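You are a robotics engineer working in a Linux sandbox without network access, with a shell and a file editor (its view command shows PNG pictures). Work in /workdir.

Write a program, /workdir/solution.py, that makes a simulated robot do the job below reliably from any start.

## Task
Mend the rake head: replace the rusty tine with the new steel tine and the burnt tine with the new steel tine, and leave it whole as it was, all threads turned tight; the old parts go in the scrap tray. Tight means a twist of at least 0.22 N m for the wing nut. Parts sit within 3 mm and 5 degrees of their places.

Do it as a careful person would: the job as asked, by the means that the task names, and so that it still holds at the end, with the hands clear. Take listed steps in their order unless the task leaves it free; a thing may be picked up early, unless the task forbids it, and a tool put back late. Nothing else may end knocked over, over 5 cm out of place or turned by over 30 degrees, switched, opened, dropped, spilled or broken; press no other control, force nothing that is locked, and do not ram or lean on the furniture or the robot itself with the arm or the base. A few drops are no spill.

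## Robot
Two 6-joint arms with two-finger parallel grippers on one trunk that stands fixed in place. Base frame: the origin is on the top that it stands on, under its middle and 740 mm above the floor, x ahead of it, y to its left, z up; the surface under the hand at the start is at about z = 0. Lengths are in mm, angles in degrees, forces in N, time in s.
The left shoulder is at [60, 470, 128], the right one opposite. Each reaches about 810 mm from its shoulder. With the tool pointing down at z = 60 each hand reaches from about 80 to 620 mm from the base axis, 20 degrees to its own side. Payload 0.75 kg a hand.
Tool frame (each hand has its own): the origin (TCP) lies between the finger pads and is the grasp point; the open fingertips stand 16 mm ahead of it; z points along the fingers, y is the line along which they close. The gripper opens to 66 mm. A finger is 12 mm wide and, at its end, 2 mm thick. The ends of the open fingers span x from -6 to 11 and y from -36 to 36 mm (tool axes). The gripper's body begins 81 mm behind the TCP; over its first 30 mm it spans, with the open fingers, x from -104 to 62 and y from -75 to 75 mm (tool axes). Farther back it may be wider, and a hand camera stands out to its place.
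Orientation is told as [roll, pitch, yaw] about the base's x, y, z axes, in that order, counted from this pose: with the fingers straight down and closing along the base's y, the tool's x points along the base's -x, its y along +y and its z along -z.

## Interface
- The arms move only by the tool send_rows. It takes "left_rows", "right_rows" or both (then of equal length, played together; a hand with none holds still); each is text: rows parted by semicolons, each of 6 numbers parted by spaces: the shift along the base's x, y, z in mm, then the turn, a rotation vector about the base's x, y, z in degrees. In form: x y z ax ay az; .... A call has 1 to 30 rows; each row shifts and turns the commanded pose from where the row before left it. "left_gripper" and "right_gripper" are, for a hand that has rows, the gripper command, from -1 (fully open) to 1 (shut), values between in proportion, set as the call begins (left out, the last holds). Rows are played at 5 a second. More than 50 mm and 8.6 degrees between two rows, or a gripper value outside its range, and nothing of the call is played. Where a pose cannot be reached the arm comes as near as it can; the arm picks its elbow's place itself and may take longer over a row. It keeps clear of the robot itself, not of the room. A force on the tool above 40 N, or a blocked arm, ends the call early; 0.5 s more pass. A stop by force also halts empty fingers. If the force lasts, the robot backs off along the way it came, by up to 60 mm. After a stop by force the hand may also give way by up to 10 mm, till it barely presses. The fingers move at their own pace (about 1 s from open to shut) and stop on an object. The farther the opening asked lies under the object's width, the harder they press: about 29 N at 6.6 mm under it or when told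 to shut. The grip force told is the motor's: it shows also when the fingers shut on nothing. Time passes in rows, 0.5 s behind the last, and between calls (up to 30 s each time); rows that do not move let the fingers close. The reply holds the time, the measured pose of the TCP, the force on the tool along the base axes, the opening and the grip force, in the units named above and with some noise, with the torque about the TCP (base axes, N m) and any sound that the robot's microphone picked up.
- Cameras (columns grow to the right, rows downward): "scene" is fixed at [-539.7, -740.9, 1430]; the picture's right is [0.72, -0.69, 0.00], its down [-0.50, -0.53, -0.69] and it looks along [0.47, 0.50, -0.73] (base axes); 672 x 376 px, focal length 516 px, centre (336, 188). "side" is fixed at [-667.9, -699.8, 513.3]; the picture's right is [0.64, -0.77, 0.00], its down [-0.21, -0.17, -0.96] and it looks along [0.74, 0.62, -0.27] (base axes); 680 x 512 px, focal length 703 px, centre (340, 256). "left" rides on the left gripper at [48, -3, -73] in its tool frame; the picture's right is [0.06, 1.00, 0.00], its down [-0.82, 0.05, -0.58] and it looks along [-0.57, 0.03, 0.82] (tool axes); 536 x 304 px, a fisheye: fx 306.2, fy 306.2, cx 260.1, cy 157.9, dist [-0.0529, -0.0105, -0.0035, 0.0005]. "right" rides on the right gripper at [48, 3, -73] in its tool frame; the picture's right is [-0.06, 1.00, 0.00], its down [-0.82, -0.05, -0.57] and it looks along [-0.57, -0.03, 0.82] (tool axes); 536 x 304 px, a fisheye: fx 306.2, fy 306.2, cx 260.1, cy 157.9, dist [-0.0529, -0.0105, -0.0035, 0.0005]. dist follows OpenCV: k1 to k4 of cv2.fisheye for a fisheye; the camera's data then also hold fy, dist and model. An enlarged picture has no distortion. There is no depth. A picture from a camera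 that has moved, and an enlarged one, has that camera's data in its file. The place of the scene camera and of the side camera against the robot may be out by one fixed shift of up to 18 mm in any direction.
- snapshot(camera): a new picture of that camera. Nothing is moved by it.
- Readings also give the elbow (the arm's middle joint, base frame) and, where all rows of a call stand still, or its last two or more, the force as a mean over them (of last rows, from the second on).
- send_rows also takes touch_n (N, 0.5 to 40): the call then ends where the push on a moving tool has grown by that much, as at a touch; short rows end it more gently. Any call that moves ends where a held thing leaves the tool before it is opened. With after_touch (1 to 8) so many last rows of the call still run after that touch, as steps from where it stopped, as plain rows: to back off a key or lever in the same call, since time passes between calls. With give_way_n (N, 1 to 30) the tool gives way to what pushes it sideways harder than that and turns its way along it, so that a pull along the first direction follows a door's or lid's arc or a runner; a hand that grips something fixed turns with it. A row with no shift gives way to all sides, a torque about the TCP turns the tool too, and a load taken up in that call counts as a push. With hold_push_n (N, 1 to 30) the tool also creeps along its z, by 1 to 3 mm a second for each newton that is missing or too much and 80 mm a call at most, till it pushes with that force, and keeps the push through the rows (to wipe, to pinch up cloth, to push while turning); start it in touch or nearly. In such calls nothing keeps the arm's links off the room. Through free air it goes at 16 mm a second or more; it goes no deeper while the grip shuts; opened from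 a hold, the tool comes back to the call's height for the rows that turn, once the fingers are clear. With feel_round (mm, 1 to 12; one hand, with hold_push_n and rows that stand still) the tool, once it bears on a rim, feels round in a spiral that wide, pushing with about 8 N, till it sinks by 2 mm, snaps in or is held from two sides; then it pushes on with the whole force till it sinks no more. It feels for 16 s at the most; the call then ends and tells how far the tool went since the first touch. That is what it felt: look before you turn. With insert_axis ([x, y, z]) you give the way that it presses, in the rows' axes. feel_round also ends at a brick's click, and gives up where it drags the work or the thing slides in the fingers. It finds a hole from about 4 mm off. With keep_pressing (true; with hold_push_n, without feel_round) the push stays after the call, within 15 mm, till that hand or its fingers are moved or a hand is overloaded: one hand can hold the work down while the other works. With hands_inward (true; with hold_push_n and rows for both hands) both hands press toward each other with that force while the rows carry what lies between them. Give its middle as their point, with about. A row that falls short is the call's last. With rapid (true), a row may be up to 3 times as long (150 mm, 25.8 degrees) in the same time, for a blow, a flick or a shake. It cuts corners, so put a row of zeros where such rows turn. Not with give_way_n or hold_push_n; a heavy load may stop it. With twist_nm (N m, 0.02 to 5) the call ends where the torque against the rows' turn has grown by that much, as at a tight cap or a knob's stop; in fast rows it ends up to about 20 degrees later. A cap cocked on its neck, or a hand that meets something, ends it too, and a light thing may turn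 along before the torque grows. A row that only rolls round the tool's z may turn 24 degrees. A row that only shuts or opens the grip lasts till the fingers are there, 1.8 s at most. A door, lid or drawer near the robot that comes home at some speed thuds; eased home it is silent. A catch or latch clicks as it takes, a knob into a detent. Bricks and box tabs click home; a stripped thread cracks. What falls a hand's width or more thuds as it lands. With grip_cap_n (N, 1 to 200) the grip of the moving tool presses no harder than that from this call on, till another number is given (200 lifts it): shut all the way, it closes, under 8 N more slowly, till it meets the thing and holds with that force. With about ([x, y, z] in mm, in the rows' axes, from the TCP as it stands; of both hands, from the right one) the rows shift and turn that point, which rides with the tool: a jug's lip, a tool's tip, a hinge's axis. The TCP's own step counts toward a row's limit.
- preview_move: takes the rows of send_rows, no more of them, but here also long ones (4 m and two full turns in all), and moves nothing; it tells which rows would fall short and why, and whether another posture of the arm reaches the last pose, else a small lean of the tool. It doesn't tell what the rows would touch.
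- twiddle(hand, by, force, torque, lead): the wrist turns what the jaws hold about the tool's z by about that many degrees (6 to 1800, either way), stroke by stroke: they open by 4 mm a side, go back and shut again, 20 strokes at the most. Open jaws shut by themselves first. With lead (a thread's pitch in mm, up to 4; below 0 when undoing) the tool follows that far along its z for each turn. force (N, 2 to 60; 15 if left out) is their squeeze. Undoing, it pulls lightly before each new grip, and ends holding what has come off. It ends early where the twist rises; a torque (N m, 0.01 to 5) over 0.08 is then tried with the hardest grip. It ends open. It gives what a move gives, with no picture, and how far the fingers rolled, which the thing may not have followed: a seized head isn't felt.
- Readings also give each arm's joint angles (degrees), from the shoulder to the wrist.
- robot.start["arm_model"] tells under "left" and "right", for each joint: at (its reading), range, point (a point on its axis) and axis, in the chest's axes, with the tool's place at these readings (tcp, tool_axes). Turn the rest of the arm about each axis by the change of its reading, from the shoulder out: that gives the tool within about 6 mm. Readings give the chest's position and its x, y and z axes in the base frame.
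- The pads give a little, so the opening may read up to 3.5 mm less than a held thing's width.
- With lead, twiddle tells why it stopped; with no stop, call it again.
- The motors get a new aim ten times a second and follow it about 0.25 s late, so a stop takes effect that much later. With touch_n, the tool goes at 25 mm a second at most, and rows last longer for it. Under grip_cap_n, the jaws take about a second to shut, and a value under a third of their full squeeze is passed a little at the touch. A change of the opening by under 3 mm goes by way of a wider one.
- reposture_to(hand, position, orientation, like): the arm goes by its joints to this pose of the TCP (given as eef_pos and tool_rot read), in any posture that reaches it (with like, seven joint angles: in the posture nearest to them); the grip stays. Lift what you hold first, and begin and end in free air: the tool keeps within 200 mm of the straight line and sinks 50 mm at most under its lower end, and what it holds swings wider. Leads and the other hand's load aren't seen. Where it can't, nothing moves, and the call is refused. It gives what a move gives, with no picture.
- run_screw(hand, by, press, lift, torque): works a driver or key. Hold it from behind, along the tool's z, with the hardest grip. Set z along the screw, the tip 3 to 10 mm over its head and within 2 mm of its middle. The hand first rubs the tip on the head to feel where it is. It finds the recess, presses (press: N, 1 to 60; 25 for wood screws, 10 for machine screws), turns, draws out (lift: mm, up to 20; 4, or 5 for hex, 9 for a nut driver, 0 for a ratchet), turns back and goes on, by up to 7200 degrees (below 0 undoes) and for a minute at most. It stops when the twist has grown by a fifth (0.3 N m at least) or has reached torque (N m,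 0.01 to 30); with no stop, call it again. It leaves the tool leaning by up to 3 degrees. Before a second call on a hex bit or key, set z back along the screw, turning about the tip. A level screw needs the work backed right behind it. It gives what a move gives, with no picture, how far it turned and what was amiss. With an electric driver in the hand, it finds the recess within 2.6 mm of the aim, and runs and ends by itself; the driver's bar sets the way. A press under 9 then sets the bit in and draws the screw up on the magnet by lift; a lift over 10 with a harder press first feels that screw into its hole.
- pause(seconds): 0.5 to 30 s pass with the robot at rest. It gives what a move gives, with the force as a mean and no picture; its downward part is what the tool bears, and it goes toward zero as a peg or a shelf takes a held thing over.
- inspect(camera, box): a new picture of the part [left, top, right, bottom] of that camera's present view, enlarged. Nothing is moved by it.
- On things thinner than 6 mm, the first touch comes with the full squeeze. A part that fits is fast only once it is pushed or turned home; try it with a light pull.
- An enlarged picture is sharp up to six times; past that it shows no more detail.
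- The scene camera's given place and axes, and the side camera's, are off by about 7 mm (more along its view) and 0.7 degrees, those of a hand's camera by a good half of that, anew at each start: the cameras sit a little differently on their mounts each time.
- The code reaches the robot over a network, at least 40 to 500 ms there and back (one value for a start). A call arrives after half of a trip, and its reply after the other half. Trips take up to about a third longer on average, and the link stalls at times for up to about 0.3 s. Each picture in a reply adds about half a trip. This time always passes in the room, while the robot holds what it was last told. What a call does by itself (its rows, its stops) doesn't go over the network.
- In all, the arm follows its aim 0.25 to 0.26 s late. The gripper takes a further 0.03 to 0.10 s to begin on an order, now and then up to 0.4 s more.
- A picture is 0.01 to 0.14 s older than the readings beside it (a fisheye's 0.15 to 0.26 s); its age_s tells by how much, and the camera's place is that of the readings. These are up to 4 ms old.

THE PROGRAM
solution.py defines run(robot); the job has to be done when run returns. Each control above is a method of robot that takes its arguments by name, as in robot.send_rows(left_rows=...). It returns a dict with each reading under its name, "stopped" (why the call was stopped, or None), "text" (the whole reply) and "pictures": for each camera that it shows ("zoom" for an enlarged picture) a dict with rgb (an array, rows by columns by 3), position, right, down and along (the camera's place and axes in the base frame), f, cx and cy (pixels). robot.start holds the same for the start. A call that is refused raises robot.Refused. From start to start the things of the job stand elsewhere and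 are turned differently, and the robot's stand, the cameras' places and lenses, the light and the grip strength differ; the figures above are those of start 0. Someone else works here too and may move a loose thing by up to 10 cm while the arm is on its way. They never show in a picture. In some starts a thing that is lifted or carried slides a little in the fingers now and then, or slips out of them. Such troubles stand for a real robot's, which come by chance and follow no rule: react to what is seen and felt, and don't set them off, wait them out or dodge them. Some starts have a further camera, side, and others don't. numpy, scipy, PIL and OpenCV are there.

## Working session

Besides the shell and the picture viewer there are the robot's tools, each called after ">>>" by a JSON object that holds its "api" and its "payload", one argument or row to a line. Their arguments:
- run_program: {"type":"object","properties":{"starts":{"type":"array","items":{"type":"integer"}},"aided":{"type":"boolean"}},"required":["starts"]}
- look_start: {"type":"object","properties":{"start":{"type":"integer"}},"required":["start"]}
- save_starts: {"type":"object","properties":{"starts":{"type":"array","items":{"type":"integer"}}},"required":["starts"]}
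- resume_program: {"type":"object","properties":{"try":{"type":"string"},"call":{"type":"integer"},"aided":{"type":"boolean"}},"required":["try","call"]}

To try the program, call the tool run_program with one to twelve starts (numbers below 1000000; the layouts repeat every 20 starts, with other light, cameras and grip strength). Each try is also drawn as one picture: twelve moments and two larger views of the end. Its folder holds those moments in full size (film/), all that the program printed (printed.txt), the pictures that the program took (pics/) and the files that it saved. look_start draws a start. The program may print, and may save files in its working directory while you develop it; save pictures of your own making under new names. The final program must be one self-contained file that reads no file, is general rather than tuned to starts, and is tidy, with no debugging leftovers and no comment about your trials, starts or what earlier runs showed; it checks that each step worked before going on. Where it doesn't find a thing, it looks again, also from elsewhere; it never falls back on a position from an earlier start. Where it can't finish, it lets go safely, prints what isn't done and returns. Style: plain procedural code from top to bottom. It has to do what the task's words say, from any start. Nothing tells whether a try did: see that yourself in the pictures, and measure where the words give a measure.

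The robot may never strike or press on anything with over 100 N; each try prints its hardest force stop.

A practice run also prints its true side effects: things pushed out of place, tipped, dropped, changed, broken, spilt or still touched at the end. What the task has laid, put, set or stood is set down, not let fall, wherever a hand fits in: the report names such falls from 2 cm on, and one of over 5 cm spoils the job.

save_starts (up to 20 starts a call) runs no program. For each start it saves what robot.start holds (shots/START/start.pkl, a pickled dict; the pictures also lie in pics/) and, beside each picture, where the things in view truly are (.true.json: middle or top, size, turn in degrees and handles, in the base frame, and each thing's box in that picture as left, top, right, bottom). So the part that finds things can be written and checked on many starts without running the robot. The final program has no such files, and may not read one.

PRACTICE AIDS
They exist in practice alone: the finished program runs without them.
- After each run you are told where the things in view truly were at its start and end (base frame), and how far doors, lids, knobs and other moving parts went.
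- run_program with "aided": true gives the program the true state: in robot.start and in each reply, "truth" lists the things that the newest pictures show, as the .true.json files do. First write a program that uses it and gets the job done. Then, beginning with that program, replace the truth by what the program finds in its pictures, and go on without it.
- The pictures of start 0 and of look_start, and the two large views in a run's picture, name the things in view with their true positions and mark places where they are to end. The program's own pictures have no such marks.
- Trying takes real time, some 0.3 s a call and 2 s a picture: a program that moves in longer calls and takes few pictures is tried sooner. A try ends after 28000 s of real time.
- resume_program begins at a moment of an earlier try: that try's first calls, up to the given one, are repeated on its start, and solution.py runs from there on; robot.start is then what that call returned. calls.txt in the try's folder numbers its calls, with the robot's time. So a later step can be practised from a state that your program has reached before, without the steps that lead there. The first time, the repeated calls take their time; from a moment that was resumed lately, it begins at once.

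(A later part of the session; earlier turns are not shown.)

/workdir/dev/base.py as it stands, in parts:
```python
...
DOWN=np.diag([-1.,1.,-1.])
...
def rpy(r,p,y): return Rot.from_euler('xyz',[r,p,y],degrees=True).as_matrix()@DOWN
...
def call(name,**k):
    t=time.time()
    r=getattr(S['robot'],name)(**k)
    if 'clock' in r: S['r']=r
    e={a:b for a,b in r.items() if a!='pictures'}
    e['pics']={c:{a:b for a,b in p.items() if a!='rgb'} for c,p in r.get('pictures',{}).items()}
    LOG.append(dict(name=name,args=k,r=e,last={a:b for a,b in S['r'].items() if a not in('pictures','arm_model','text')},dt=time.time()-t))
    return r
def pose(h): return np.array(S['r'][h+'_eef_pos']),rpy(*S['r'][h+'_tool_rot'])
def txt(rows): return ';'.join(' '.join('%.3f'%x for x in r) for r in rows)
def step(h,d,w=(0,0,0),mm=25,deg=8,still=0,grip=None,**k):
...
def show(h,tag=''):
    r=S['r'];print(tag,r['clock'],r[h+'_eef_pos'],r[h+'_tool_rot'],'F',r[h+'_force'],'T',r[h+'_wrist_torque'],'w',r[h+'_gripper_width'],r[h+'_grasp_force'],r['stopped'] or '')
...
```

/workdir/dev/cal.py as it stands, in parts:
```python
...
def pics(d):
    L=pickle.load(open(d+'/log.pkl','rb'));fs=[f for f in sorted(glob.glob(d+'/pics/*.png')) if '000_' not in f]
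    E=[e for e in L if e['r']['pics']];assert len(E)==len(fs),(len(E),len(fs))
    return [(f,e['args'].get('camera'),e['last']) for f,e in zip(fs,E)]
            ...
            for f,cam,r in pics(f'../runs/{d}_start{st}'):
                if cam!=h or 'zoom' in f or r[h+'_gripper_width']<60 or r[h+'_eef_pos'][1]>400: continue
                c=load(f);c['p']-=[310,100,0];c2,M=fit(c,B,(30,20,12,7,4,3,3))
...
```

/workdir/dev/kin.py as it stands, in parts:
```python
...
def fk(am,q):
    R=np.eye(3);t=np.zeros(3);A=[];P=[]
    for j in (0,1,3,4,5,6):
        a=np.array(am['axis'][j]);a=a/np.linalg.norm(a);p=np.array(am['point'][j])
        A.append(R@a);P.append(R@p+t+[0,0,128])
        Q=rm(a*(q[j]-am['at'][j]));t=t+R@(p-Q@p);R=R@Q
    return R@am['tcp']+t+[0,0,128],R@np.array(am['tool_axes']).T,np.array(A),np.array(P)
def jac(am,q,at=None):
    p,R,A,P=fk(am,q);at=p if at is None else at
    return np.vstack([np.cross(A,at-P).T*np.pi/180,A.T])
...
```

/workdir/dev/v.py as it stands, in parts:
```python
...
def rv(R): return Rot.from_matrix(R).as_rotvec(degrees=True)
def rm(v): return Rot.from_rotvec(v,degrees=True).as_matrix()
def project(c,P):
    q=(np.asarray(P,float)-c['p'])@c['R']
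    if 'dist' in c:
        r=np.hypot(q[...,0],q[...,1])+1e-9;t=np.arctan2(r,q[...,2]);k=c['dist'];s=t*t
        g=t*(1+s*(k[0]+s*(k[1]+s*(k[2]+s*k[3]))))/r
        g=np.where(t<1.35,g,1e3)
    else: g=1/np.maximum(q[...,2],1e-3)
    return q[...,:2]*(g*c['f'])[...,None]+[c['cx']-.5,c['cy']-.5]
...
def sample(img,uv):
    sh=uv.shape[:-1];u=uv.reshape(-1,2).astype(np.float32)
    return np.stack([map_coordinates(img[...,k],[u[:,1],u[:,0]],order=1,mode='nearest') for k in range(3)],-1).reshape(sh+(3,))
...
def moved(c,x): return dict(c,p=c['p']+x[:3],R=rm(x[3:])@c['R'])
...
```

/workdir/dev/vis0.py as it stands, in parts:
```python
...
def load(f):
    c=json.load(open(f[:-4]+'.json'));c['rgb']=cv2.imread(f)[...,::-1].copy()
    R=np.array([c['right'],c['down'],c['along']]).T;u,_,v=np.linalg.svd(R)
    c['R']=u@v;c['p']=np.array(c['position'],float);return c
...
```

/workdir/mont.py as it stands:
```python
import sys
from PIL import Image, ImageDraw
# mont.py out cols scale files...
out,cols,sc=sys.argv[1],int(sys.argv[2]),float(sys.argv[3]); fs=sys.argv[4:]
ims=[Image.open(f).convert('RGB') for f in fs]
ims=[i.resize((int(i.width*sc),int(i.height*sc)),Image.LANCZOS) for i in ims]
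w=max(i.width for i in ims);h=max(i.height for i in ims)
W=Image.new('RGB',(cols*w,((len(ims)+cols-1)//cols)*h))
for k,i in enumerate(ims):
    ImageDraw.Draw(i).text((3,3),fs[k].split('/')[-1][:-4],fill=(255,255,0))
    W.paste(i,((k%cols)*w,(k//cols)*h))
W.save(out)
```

View /workdir/pics/m.png

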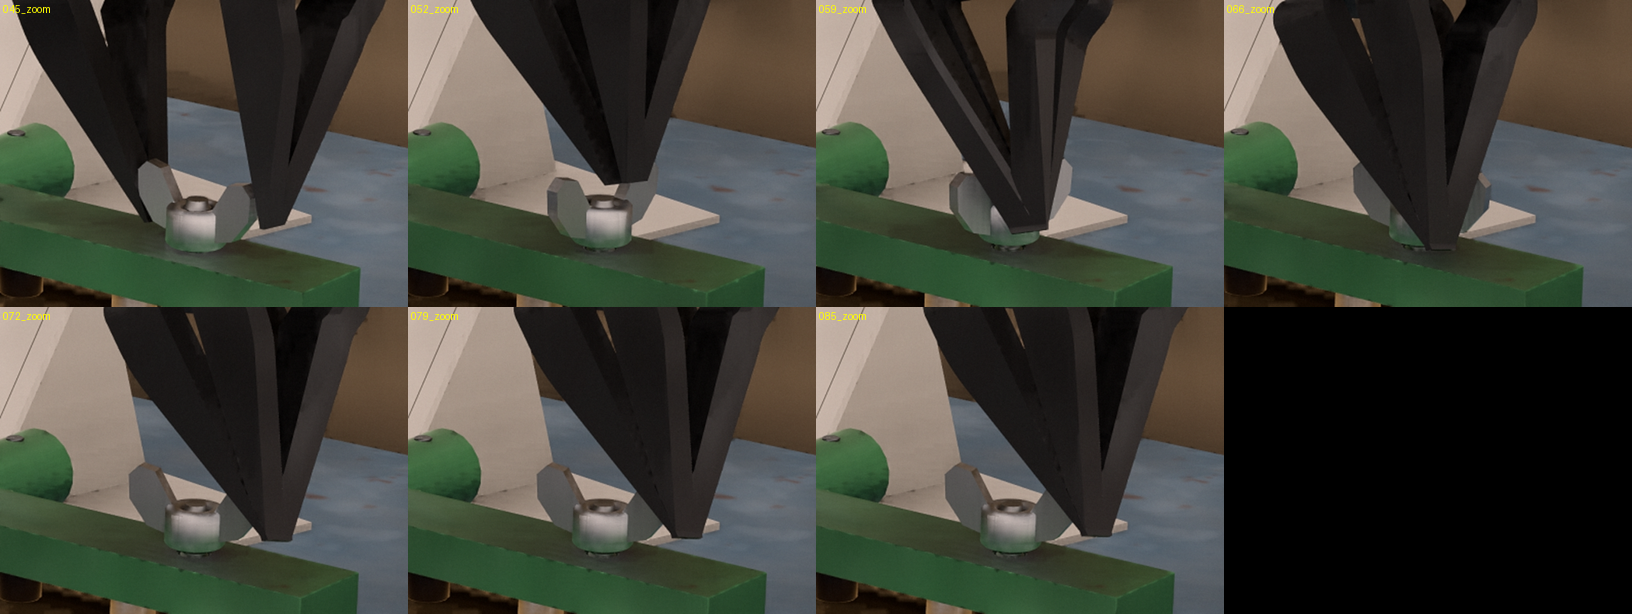

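```bash
cd /workdir && head -6 runs/007_start0/printed.txt; cd dev; cat > e5.py <<'E'
def roll(h,ax,deg,wait=0,dz=0,per=23,**k):
    n=int(np.ceil(abs(deg)/per))
    rows=[[0]*6]*wait+[[0,0,dz/n]+list(ax*deg/n)]*n
    return call('send_rows',**{h+'_rows':txt(rows)},**k)
def main(robot):
    h='right'
    ax=-(rm([1.1,-.6,0])@pose(h)[1][:,2]);show(h)
    for i in range(12):
        roll(h,ax,180,wait=3,right_gripper=1);show(h,'turn %d'%i)
        if i%2==1: call('inspect',camera='side',box=[385,235,445,285])
        roll(h,ax,-180,wait=2,dz=.8,right_gripper=-.6);show(h,'back')
E
cat base.py v.py lib1.py e5.py > ../solution.py
```

```text
/workdir/runs/007_start0 True
turn 0 41.6 [314.5, -67.7, 156.1] [6.2, -3.0, 179.3] F [-3.1, -5.9, -1.7] T [0.36, -0.05, -0.09] w 38.3 29.1 
back 45.1 [310.0, -67.1, 161.9] [-8.7, 5.1, 0.9] F [-4.4, -6.7, -1.2] T [-0.06, 0.0, 0.07] w 53.5 0.0 
turn 1 48.6 [318.1, -67.1, 157.6] [11.4, -6.1, 178.4] F [-5.5, -11.1, -2.5] T [-0.03, -0.26, -0.09] w 38.0 28.7 
back 53.1 [311.1, -65.9, 163.6] [-13.8, 8.0, 0.1] F [-7.0, -13.0, -3.9] T [0.08, -0.09, 0.06] w 53.1 0.0 
turn 2 56.5 [319.0, -66.6, 159.8] [16.6, -8.1, 177.1] F [-6.9, -11.0, -2.6] T [0.04, -0.77, -0.33] w 37.0 26.8 
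```

>>> {"api": "resume_program", "payload": {
  "try": "006_start0",
  "call": 32
}}

```text
start 0: the program ran to its end; ended at 126 s after 30 calls; force stops 0; side effects: none; picture: runs/008_start0/film.png
truly, at the start (base frame, mm): steel tine middle [310.0, 280.0, 72.0], turned -90.0 degrees; steel tine middle [310.0, 240.0, 72.0], turned -90.0 degrees; steel tine middle [310.0, 200.0, 72.0], turned -90.0 degrees; steel tine middle [310.0, 160.0, 72.0], turned -90.0 degrees; steel tine middle [310.0, 120.0, 72.0], turned -90.0 degrees; steel tine middle [286.0, 474.0, 79.0], turned -90.0 degrees; steel tine middle [310.0, 40.0, 72.0], turned -90.0 degrees; steel tine middle [286.0, 418.0, 79.0], turned -90.0 degrees; steel tine middle [310.0, -40.0, 72.0], turned -90.0 degrees; steel tine middle [310.0, -80.0, 72.0], turned -90.0 degrees; keeper strip middle [310.0, 100.0, 127.0], turned -90.0 degrees; wing nut middle [310.0, 260.0, 144.0], turned -90.0 degrees; wing nut middle [310.0, 100.0, 144.0], turned -90.0 degrees; wing nut middle [310.0, -60.0, 144.0], turned -90.0 degrees; rusty tine middle [310.0, 80.0, 72.0], turned -90.0 degrees; burnt tine middle [310.0, 0.0, 72.0], turned -90.0 degrees
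truly, at the end (base frame, mm): steel tine middle [309.0, 279.0, 72.0], turned -90.0 degrees; steel tine middle [309.0, 239.0, 72.0], turned -90.0 degrees; steel tine middle [309.0, 199.0, 72.0], turned -90.0 degrees; steel tine middle [309.0, 159.0, 72.0], turned -90.0 degrees; steel tine middle [309.0, 119.0, 72.0], turned -90.0 degrees; steel tine middle [286.0, 474.0, 79.0], turned -90.0 degrees; steel tine middle [309.0, 39.0, 72.0], turned -90.0 degrees; steel tine middle [286.0, 418.0, 79.0], turned -90.0 degrees; steel tine middle [309.0, -41.0, 72.0], turned -90.0 degrees; steel tine middle [309.0, -81.0, 72.0], turned -90.0 degrees; keeper strip middle [309.0, 99.0, 127.0], turned -90.0 degrees; wing nut middle [309.0, 259.0, 144.0], turned -90.0 degrees; wing nut middle [309.0, 99.0, 144.0], turned -90.0 degrees; wing nut middle [309.0, -61.0, 152.0], turned -100.0 degrees; rusty tine middle [309.0, 79.0, 72.0], turned -90.0 degrees; burnt tine middle [309.0, -1.0, 72.0], turned -90.0 degrees
79.7] F [-3.7, -5.8, -1.5] T [0.35, -0.08, -0.11] w 38.0 29.1 
back 45.1 [314.5, -66.2, 154.9] [-2.2, 1.0, 1.1] F [3.7, 5.0, -1.1] T [0.1, 0.01, 0.03] w 53.1 0.0 
turn 1 48.6 [313.4, -67.7, 156.5] [4.3, -2.0, 179.5] F [-7.1, -12.1, -3.9] T [0.46, -0.09, -0.12] w 38.3 29.1 
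back 52.6 [314.7, -65.0, 155.8] [-2.0, 1.0, 1.1] F [7.0, 11.2, 1.8] T [-0.07, 0.11, 0.03] w 53.1 0.2 
turn 2 56.0 [313.4, -67.9, 157.5] [4.1, -2.0, 179.4] F [-4.2, -8.4, -0.1] T [0.48, 0.01, -0.11] w 38.3 29.1 
back 59.5 [314.9, -66.4, 156.5] [-2.3, 1.1, 0.9] F [2.2, 2.8, -1.1] T [0.09, 0.05, 0.04] w 53.5 0.1 
turn 3 63.0 [312.8, -67.7, 158.0] [4.1, -2.0, 179.8] F [-6.8, -11.4, -3.7] T [0.55, -0.01, -0.11] w 38.3 29.2 
back 67.4 [314.5, -65.1, 157.4] [-2.1, 1.0, 1.1] F [7.3, 10.9, 2.5] T [-0.03, 0.08, 0.04] w 53.5 0.1 
turn 4 70.7 [313.2, -67.9, 159.0] [4.1, -1.8, 179.7] F [-4.4, -7.7, -1.8] T [0.51, -0.03, -0.08] w 38.3 28.6 
back 74.3 [315.4, -65.6, 157.3] [-2.2, 0.9, 0.9] F [6.0, 7.7, -0.1] T [0.05, 0.05, 0.07] w 53.5 0.0 
turn 5 77.7 [313.2, -67.7, 159.1] [4.1, -1.8, 179.5] F [-3.7, -6.4, -1.6] T [0.29, -0.05, -0.1] w 38.3 28.8 
back 81.7 [315.2, -66.1, 158.4] [-2.3, 1.1, 0.9] F [7.3, 11.1, 2.4] T [-0.03, 0.08, 0.02] w 53.1 0.1 
turn 6 85.2 [313.1, -67.8, 159.9] [4.0, -1.9, 179.5] F [-5.4, -7.0, -4.9] T [0.42, -0.08, -0.12] w 38.3 28.8 
back 89.0 [314.5, -65.7, 159.8] [-2.2, 1.1, 1.1] F [3.1, 5.6, -0.5] T [0.11, -0.04, 0.07] w 53.1 0.0 
turn 7 92.3 [313.9, -67.6, 161.3] [4.1, -1.8, 179.4] F [-4.4, -5.8, -1.7] T [0.37, -0.04, -0.07] w 38.3 29.1 
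back 96.7 [315.3, -65.1, 160.2] [-2.1, 1.0, 1.1] F [7.8, 11.9, 2.8] T [-0.02, 0.1, 0.07] w 53.1 0.0 
turn 8 100.2 [312.7, -67.6, 162.3] [4.3, -2.0, 179.4] F [-6.9, -11.7, -3.7] T [0.32, -0.01, -0.07] w 38.0 28.3 
back 104.0 [314.4, -64.7, 161.1] [-2.2, 0.9, 1.0] F [8.0, 10.9, 2.6] T [-0.02, 0.07, 0.08] w 53.1 0.0 
turn 9 107.3 [313.8, -67.8, 162.5] [4.2, -1.8, 179.6] F [-4.6, -8.0, -3.2] T [0.45, -0.04, -0.11] w 38.0 28.6 
back 111.3 [315.4, -66.2, 162.4] [-2.1, 1.0, 1.0] F [4.0, 5.0, -0.3] T [0.09, 0.01, 0.07] w 53.1 0.1 
turn 10 114.5 [312.9, -67.8, 164.0] [4.0, -1.8, 179.6] F [-5.7, -8.4, -2.8] T [0.44, -0.05, -0.1] w 38.3 28.6 
back 118.4 [315.6, -65.0, 162.8] [-2.2, 1.1, 1.0] F [7.5, 11.9, 2.6] T [-0.05, 0.12, 0.03] w 53.1 0.1 
turn 11 121.8 [312.7, -67.9, 164.4] [4.2, -1.9, 180.0] F [-4.4, -6.3, -1.7] T [0.23, -0.13, -0.15] w 38.0 29.1 
back 126.2 [314.5, -65.1, 164.2] [-1.9, 0.9, 1.2] F [5.3, 8.2, 1.0] T [0.09, -0.01, 0.03] w 53.1 0.1
```

```bash
cd /workdir; d=$(ls -d runs/* | tail -1); echo $d; head -5 $d/printed.txt; python3 -c "
import pickle
print([round(e['dt'],1) for e in pickle.load(open('$d/log.pkl','rb'))])"; python3 mont.py pics/m.png 3 0.6 $(ls $d/pics/*zoom.png | tail -6)
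```

```text
runs/008_start0
 38.0 [314.0, -66.2, 153.9] [-2.6, 0.9, 0.7] F [3.8, 5.2, -0.2] T [-0.04, -0.02, 0.01] w 56.1 0.0 
turn 0 41.6 [314.2, -67.8, 155.1] [4.0, -1.9, 179.7] F [-3.7, -5.8, -1.5] T [0.35, -0.08, -0.11] w 38.0 29.1 
back 45.1 [314.5, -66.2, 154.9] [-2.2, 1.0, 1.1] F [3.7, 5.0, -1.1] T [0.1, 0.01, 0.03] w 53.1 0.0 
turn 1 48.6 [313.4, -67.7, 156.5] [4.3, -2.0, 179.5] F [-7.1, -12.1, -3.9] T [0.46, -0.09, -0.12] w 38.3 29.1 
back 52.6 [314.7, -65.0, 155.8] [-2.0, 1.0, 1.1] F [7.0, 11.2, 1.8] T [-0.07, 0.11, 0.03] w 53.1 0.2 
[10.6, 4.5, 10.7, 1.6, 3.5, 8.7, 3.4, 6.8, 1.6, 5.6, 7.0, 3.8, 7.0, 1.6, 5.4, 7.1, 4.3, 6.9, 1.6, 4.3, 7.8, 4.2, 7.0, 1.9, 4.4, 6.9, 4.4, 9.4, 1.7, 8.6]
```

View /workdir/pics/m.png

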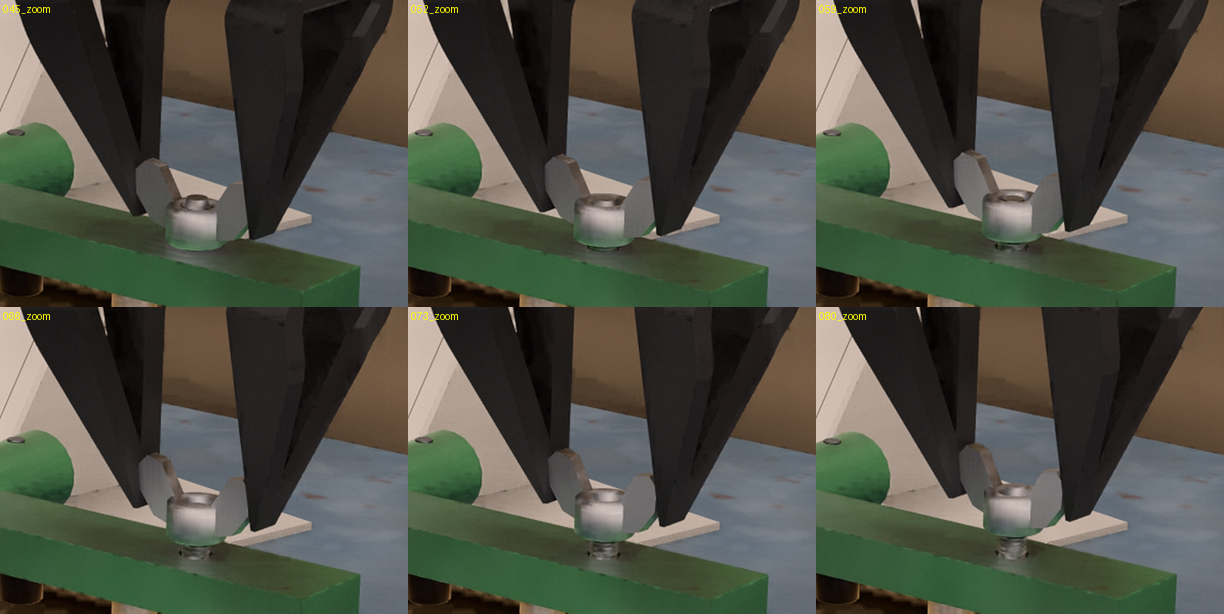

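```bash
cd /workdir; tail -2 runs/008_start0/calls.txt; cd dev; python3 -c "
from kin import *
np.set_printoptions(suppress=True,precision=2)
L=pickle.load(open('../runs/006_start0/log.pkl','rb'))[:32]
s=pickle.load(open('../shots/0/start.pkl','rb'))
p=np.array(s['right_eef_pos']);R=rpy(0,0,0)
for e in L:
    if e['name']=='send_rows':
        for row in e['args']['right_rows'].split(';'):
            x=np.array(row.split(),float);p=p+x[:3];R=rm(x[3:])@R
print(p,rv(R@DOWN),e['last']['right_eef_pos'],e['last']['right_tool_rot'])
for i in range(20):
    s=pickle.load(open(f'../shots/{i}/start.pkl','rb'))
    if i%3==2: print(s['left_eef_pos'],s['left_tool_rot'],s['right_eef_pos'],s['right_tool_rot'])
"
cat > e5.py <<'E'
def roll(h,ax,deg,wait=0,dz=0,per=23,**k):
    n=int(np.ceil(abs(deg)/per))
    rows=[[0]*6]*wait+[[0,0,dz/n]+list(ax*deg/n)]*n
    return call('send_rows',**{h+'_rows':txt(rows)},**k)
def main(robot):
    h='right'
    ax=rm([-.55,-.15,0])@[0,0,1];show(h)
    for i in range(12,24):
        roll(h,ax,180,wait=2,right_gripper=1);show(h,'turn %d'%i)
        z=pose(h)[0][2]
        step(h,[0,0,10],mm=5);show(h,'pull')
        call('inspect',camera='side',box=[385,225,445,285])
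        if pose(h)[0][2]>z+4: break
        step(h,[0,0,-10])
        roll(h,ax,-180,wait=1,dz=.6,right_gripper=-.6)
    step(h,[0,0,20]);show(h);call('inspect',camera='side',box=[385,215,445,275])
    call('inspect',camera=h,box=[180,40,340,200]);call('snapshot',camera=h)
E
cat base.py v.py lib1.py e5.py > ../solution.py
```

```text
61 122.2 s inspect
62 126.2 s send_rows
[314.73 -63.15 161.76] [-0.51 -0.16  0.19] [314.1, -66.6, 153.7] [-2.6, 0.9, 0.7]
[260.6, 125.4, 297.5] [1.0, 0.6, -0.3] [277.6, -75.9, 296.2] [-1.1, 0.7, 0.4]
[306.1, 179.2, 297.2] [1.0, 0.8, -0.1] [396.3, -468.3, 289.3] [-0.1, 1.1, 0.0]
[257.1, 133.1, 297.5] [1.0, 0.5, -0.2] [278.9, -71.1, 296.4] [-1.1, 0.6, 0.5]
[283.7, 56.6, 296.1] [1.1, 0.6, -0.4] [289.9, -202.8, 298.3] [-0.8, 0.7, 0.2]
[399.0, 420.7, 297.7] [0.3, 1.2, 0.0] [396.4, -469.0, 290.5] [0.0, 1.1, -0.1]
[289.1, 205.0, 297.9] [0.8, 0.7, -0.2] [396.2, -469.3, 289.8] [-0.2, 1.2, -0.1]
```

>>> {"api": "resume_program", "payload": {
  "try": "008_start0",
  "call": 62
}}

```text
start 0: the program ran to its end; ended at 134 s after 7 calls; force stops 0; side effects: rake nut is still touched; picture: runs/009_start0/film.png
truly, at the start (base frame, mm): steel tine middle [310.0, 280.0, 72.0], turned -90.0 degrees; steel tine middle [310.0, 240.0, 72.0], turned -90.0 degrees; steel tine middle [310.0, 200.0, 72.0], turned -90.0 degrees; steel tine middle [310.0, 160.0, 72.0], turned -90.0 degrees; steel tine middle [310.0, 120.0, 72.0], turned -90.0 degrees; steel tine middle [286.0, 474.0, 79.0], turned -90.0 degrees; steel tine middle [310.0, 40.0, 72.0], turned -90.0 degrees; steel tine middle [286.0, 418.0, 79.0], turned -90.0 degrees; steel tine middle [310.0, -40.0, 72.0], turned -90.0 degrees; steel tine middle [310.0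, -80.0, 72.0], turned -90.0 degrees; keeper strip middle [310.0, 100.0, 127.0], turned -90.0 degrees; wing nut middle [310.0, 260.0, 144.0], turned -90.0 degrees; wing nut middle [310.0, 100.0, 144.0], turned -90.0 degrees; wing nut middle [310.0, -60.0, 144.0], turned -90.0 degrees; rusty tine middle [310.0, 80.0, 72.0], turned -90.0 degrees; burnt tine middle [310.0, 0.0, 72.0], turned -90.0 degrees
truly, at the end (base frame, mm): steel tine middle [309.0, 280.0, 72.0], turned -90.0 degrees; steel tine middle [309.0, 240.0, 72.0], turned -90.0 degrees; steel tine middle [309.0, 200.0, 72.0], turned -90.0 degrees; steel tine middle [309.0, 160.0, 72.0], turned -90.0 degrees; steel tine middle [309.0, 120.0, 72.0], turned -90.0 degrees; steel tine middle [286.0, 474.0, 79.0], turned -90.0 degrees; steel tine middle [310.0, 40.0, 72.0], turned -90.0 degrees; steel tine middle [286.0, 418.0, 79.0], turned -90.0 degrees; steel tine middle [310.0, -40.0, 72.0], turned -90.0 degrees; steel tine middle [310.0, -80.0, 72.0], turned -90.0 degrees; keeper strip middle [309.0, 100.0, 127.0], turned -90.0 degrees; wing nut middle [309.0, 260.0, 144.0], turned -90.0 degrees; wing nut middle [309.0, 100.0, 144.0], turned -90.0 degrees; wing nut middle [310.0, -60.0, 183.0], turned 80.0 degrees; rusty tine middle [309.0, 80.0, 72.0], turned -90.0 degrees; burnt tine middle [310.0, 0.0, 72.0], turned -90.0 degrees
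 126.2 [314.4, -64.9, 164.2] [-1.9, 0.9, 1.2] F [5.0, 7.0, 0.4] T [0.1, 0.0, 0.05] w 53.1 0.0 
turn 12 129.4 [313.6, -67.0, 164.6] [2.4, -0.9, 179.8] F [1.8, 3.2, 0.0] T [-0.04, 0.05, -0.08] w 38.3 29.3 
pull 130.7 [313.1, -67.9, 172.0] [2.7, -1.2, -179.8] F [-2.4, -4.2, -5.3] T [0.08, -0.05, -0.1] w 38.3 28.8 
 132.3 [313.4, -67.1, 193.8] [2.4, -1.0, -179.7] F [-3.6, -6.1, -5.3] T [0.05, -0.04, -0.09] w 38.3 28.8
```

```bash
cd /workdir; d=$(ls -d runs/* | tail -1); echo $d; python3 mont.py pics/m.png 3 0.7 $(ls $d/pics/*zoom.png | tail -5) $(ls $d/pics/*right.png | tail -1)
```

```text
runs/009_start0
```

View /workdir/pics/m.png

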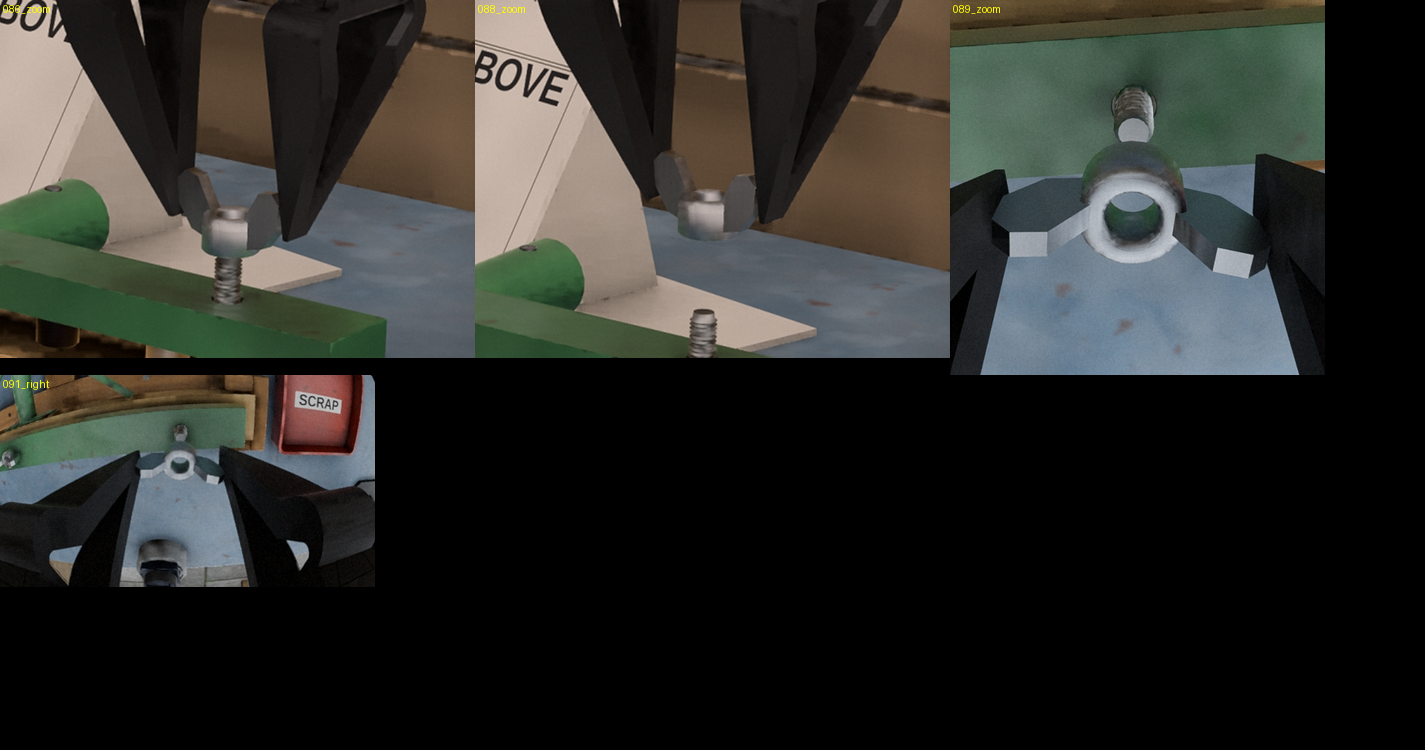

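```bash
cd /workdir/dev && cat > fing.py <<'E'
from kin import *
from cal import pics
from scipy.optimize import least_squares
np.set_printoptions(suppress=True,linewidth=200,precision=2)
def toolcam(c,r,h):
    p=np.array(r[h+'_eef_pos']);R=rpy(*r[h+'_tool_rot']);return dict(c,p=R.T@(c['p']-p),R=R.T@c['R'])
def segs(g,w):
    xa,za,xb,zb,xc,xd,yd,t,gap,yc=g;S=[]
    for s in(-1,1):
        y=w/2+gap;A=[xa,s*y,za];B=[xb,s*y,zb];C=[xc,s*(y+yc),-14];A2=[xa,s*(y+t),za];D=[xd,s*(y+yd),-4]
        S+=[(A,B,s),(B,C,s),(D,A2,s)]
    return S
def pts(g,w):
    f=np.linspace(.12,.88,14)[:,None];S=segs(g,w)
    return np.concatenate([np.array(a)*(1-f)+np.array(b)*f for a,b,s in S]),np.concatenate([np.tile(np.subtract(b,a)/np.linalg.norm(np.subtract(b,a)),(14,1)) for a,b,s in S]),np.repeat([s for a,b,s in S],14)
def fm(c,g,w,reach):
    P,T,sg=pts(g,w);uv=project(c,P);t=project(c,P+T*.1)-uv;t/=np.linalg.norm(t,axis=1)[:,None];n=t[:,::-1]*[1,-1]*-sg[:,None]
    s=np.arange(-reach-3,reach+3.01,.25);img=c['rgb'].astype(np.float32)
    L=sum(sample(img,uv[:,None]+s[None,:,None]*n[:,None]+t[:,None]*j) for j in(-1,0,1)).max(-1)/3
    L=gaussian_filter1d(L,2,axis=1);d=L[:,16:]-L[:,:-16];j=(d/(L[:,:-16]+30))[:,4:-4].argmax(1)+12;r=np.arange(len(j))
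    W=L[r[:,None],j[:,None]+np.arange(-12,13)];a=W[:,:3].mean(1);b=W[:,-3:].mean(1)
    off=s[j]+(.5-((W-a[:,None])/(b-a+1e-6)[:,None]).clip(0,1).mean(1))*6.25
    ok=(b-a>20)&(uv>4).all(1)&(uv<np.array(img.shape[1::-1])-4).all(1)
    return ok,n,uv+n*off[:,None]
D=[]
for f,cam,r in pics('../runs/006_start0')[:4]: D.append((0,toolcam(load(f),r,'right'),r['right_gripper_width']))
for i in range(20):
    s=pickle.load(open(f'../shots/{i}/start.pkl','rb'))
    for k,h in enumerate(('right','left')): D.append((2*i+k,toolcam(load(f'../shots/{i}/pics/000_{h}.png'),s,h),s[h+'_gripper_width']))
g=np.array([5,16,-5,16,-8,10,9,1.2,0,0.]);g0=g.copy();X=np.zeros((40,6));X[0,:3]=[3,.9,-2.5]
for reach in(18,10,5,3):
    Ms=[fm(moved(c,X[k]),g,w,reach*c['f']/306) for k,c,w in D]
    def one(g,x,c,w,M): return (((project(moved(c,x),pts(g,w)[0])-M[2])*M[1]).sum(1))[M[0]]
    for k in range(40):
        X[k]=least_squares(lambda x:np.concatenate([one(g,x,c,w,M) for (kk,c,w),M in zip(D,Ms) if kk==k]+[x/[5,5,5,.3,.3,.3]*.5]),X[k],loss='cauchy',f_scale=max(.5,reach/6)).x
    sel=[(d,M) for d,M in zip(D,Ms)][:24]
    def res(v):
        g=v[:10];XX=v[10:].reshape(-1,6)
        return np.concatenate([one(g,XX[k],c,w,M) for (k,c,w),M in sel]+[(XX/[5,5,5,.3,.3,.3]*.5).ravel(),(g-g0)*[.05,5,.05,.05,.05,.05,.05,.05,.05,.05],[(g[0]+g[2])*5]])
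    v=least_squares(res,np.r_[g,X[:20].ravel()],loss='cauchy',f_scale=.5,max_nfev=12).x;g=v[:10];X[:20]=v[10:].reshape(-1,6)
    print(g,X.mean(0),X.std(0),X[0])
print([round(float(np.median(np.abs(one(g,X[k],c,w,M)))),2) for (k,c,w),M in zip(D,Ms)]);print(X[:4])
E
python3 fing.py
cat > reach.py <<'E'
from kin import *
am=pickle.load(open('../shots/0/start.pkl','rb'))['arm_model']
def ik(h,p,R):
    q=np.array(am[h]['at'],float);p0,R0,_,_=fk(am[h],q);w=rv(R@R0.T)
    for f in list(np.linspace(0,1,25))+[1]*10:
        p1,R1,_,_=fk(am[h],q);J=jac(am[h],q);e=np.r_[p0+(p-p0)*f-p1,rv(rm(w*f)@R0@R1.T)]
        d=np.linalg.solve(J.T@J+.01*np.eye(6),J.T@e);q[[0,1,3,4,5,6]]+=d
    return q.round(0),round(float(np.linalg.norm(e[:3])),1)
for nm,h,p,R in [('mid nut','left',[310,0,195],rpy(0,0,0)),('mid nut','left',[310,0,152],rpy(0,0,0)),('near nut','left',[260,310,195],rpy(0,0,0)),
  ('block','left',[236,468,220],rpy(0,0,0)),('block','left',[236,468,130],rpy(0,0,0)),('block lean','left',[236,468,130],rpy(0,-18,0)),('block lean','left',[236,468,250],rpy(0,-18,0)),
  ('rusty R','right',[310,130,215],rpy(0,-37,90)),('burnt L','left',[310,-50,215],rpy(0,-18,-90)),('tray','right',[260,-365,25],rpy(0,0,0)),('tray','right',[260,-365,150],rpy(0,0,0)),
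  ('table','left',[160,0,18],rpy(0,0,-90)),('table','left',[160,310,20],rpy(0,0,0))]:
    print(nm,p,*ik(h,np.array(p,float),R))
E
python3 reach.py
```

```text
[  4.40  16.00  -5.38  14.87 -13.72   8.90  11.56   2.44  -0.14   2.54] [-0.74  1.50  2.01  0.47 -1.70  0.59] [ 2.78  3.02  4.16  0.67  1.48  0.87] [ 1.70 -1.15  0.45 -0.42 -1.90 -0.36]
[  5.61  16.02  -4.18  15.98 -14.46   9.69  11.26   2.08  -0.19   2.89] [-2.15  1.12  0.91  0.36 -0.62  0.40] [ 2.95  2.99  4.08  0.64  0.93  0.84] [ 0.62 -1.68 -0.10 -0.55 -0.68 -0.64]
[  8.42  15.99  -1.12  16.09 -12.23  12.77  10.78   2.99  -0.19   3.20] [-1.14  0.30  0.80  0.06 -0.07  0.04] [ 2.62  2.27  3.97  0.36  0.18  0.60] [ 2.26 -1.83 -0.83 -0.72  0.36 -0.50]
[  8.51  16.00  -1.07  16.12 -12.26  12.82  10.73   2.95  -0.19   3.22] [ 0.02  0.10  0.78 -0.03  0.01 -0.00] [ 2.78  2.38  3.92  0.22  0.14  0.49] [ 2.06 -1.86 -0.95 -0.74  0.54 -0.50]
[0.17, 0.9, 0.41, 0.39, 0.3, 0.08, 0.13, 0.08, 0.15, 0.08, 0.08, 0.13, 0.12, 0.08, 0.12, 0.1, 0.07, 0.06, 0.1, 0.1, 0.09, 0.13, 0.13, 0.08, 0.6, 0.07, 0.06, 0.09, 0.11, 0.07, 0.06, 0.07, 0.07, 1.49, 0.44, 0.08, 0.11, 0.05, 0.12, 0.09, 0.07, 0.08, 0.05, 0.07]
[[ 2.06 -1.86 -0.95 -0.74  0.54 -0.50]
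 [ 3.90 -0.01 -2.84 -0.42  0.08 -0.14]
 [ 0.38  4.46 -1.49  0.06  0.01  0.33]
 [-1.47 -0.27 -3.05 -0.09  0.13 -0.57]]
mid nut [310, 0, 195] [ 62.  42.   0.  33.   0. 106.  62.] 0.0
mid nut [310, 0, 152] [62. 39.  0. 46.  0. 95. 62.] 0.0
near nut [260, 310, 195] [ 39. -19.   0. 116.   0.  83.  39.] 0.0
block [236, 468, 220] [  1. -35.   0. 123.   0.  92.   1.] 0.0
block [236, 468, 130] [  1. -33.   0. 139.   0.  74.   1.] 0.0
block lean [236, 468, 130] [  1. -47.   0. 148.  -0.  61.   1.] 0.0
block lean [236, 468, 250] [  1. -47.   0. 125.  -0.  84.   1.] 0.0
rusty R [310, 130, 215] [ 62.  43.   0.  33.  17.  70. -29.] 0.0
burnt L [310, -50, 215] [ 61.  38.   0.  37.   8.  89. -28.] 0.0
tray [260, -365, 25] [ 28.  -9.   0. 143.   0.  46.  28.] 0.0
tray [260, -365, 150] [ 28. -23.   0. 128.   0.  75.  28.] 0.0
table [160, 0, 18] [ 78.  32.   0.  84.  -0.  64. -12.] 0.0
table [160, 310, 20] [ 58. -15.   0. 151.   0.  45.  58.] 0.0
```

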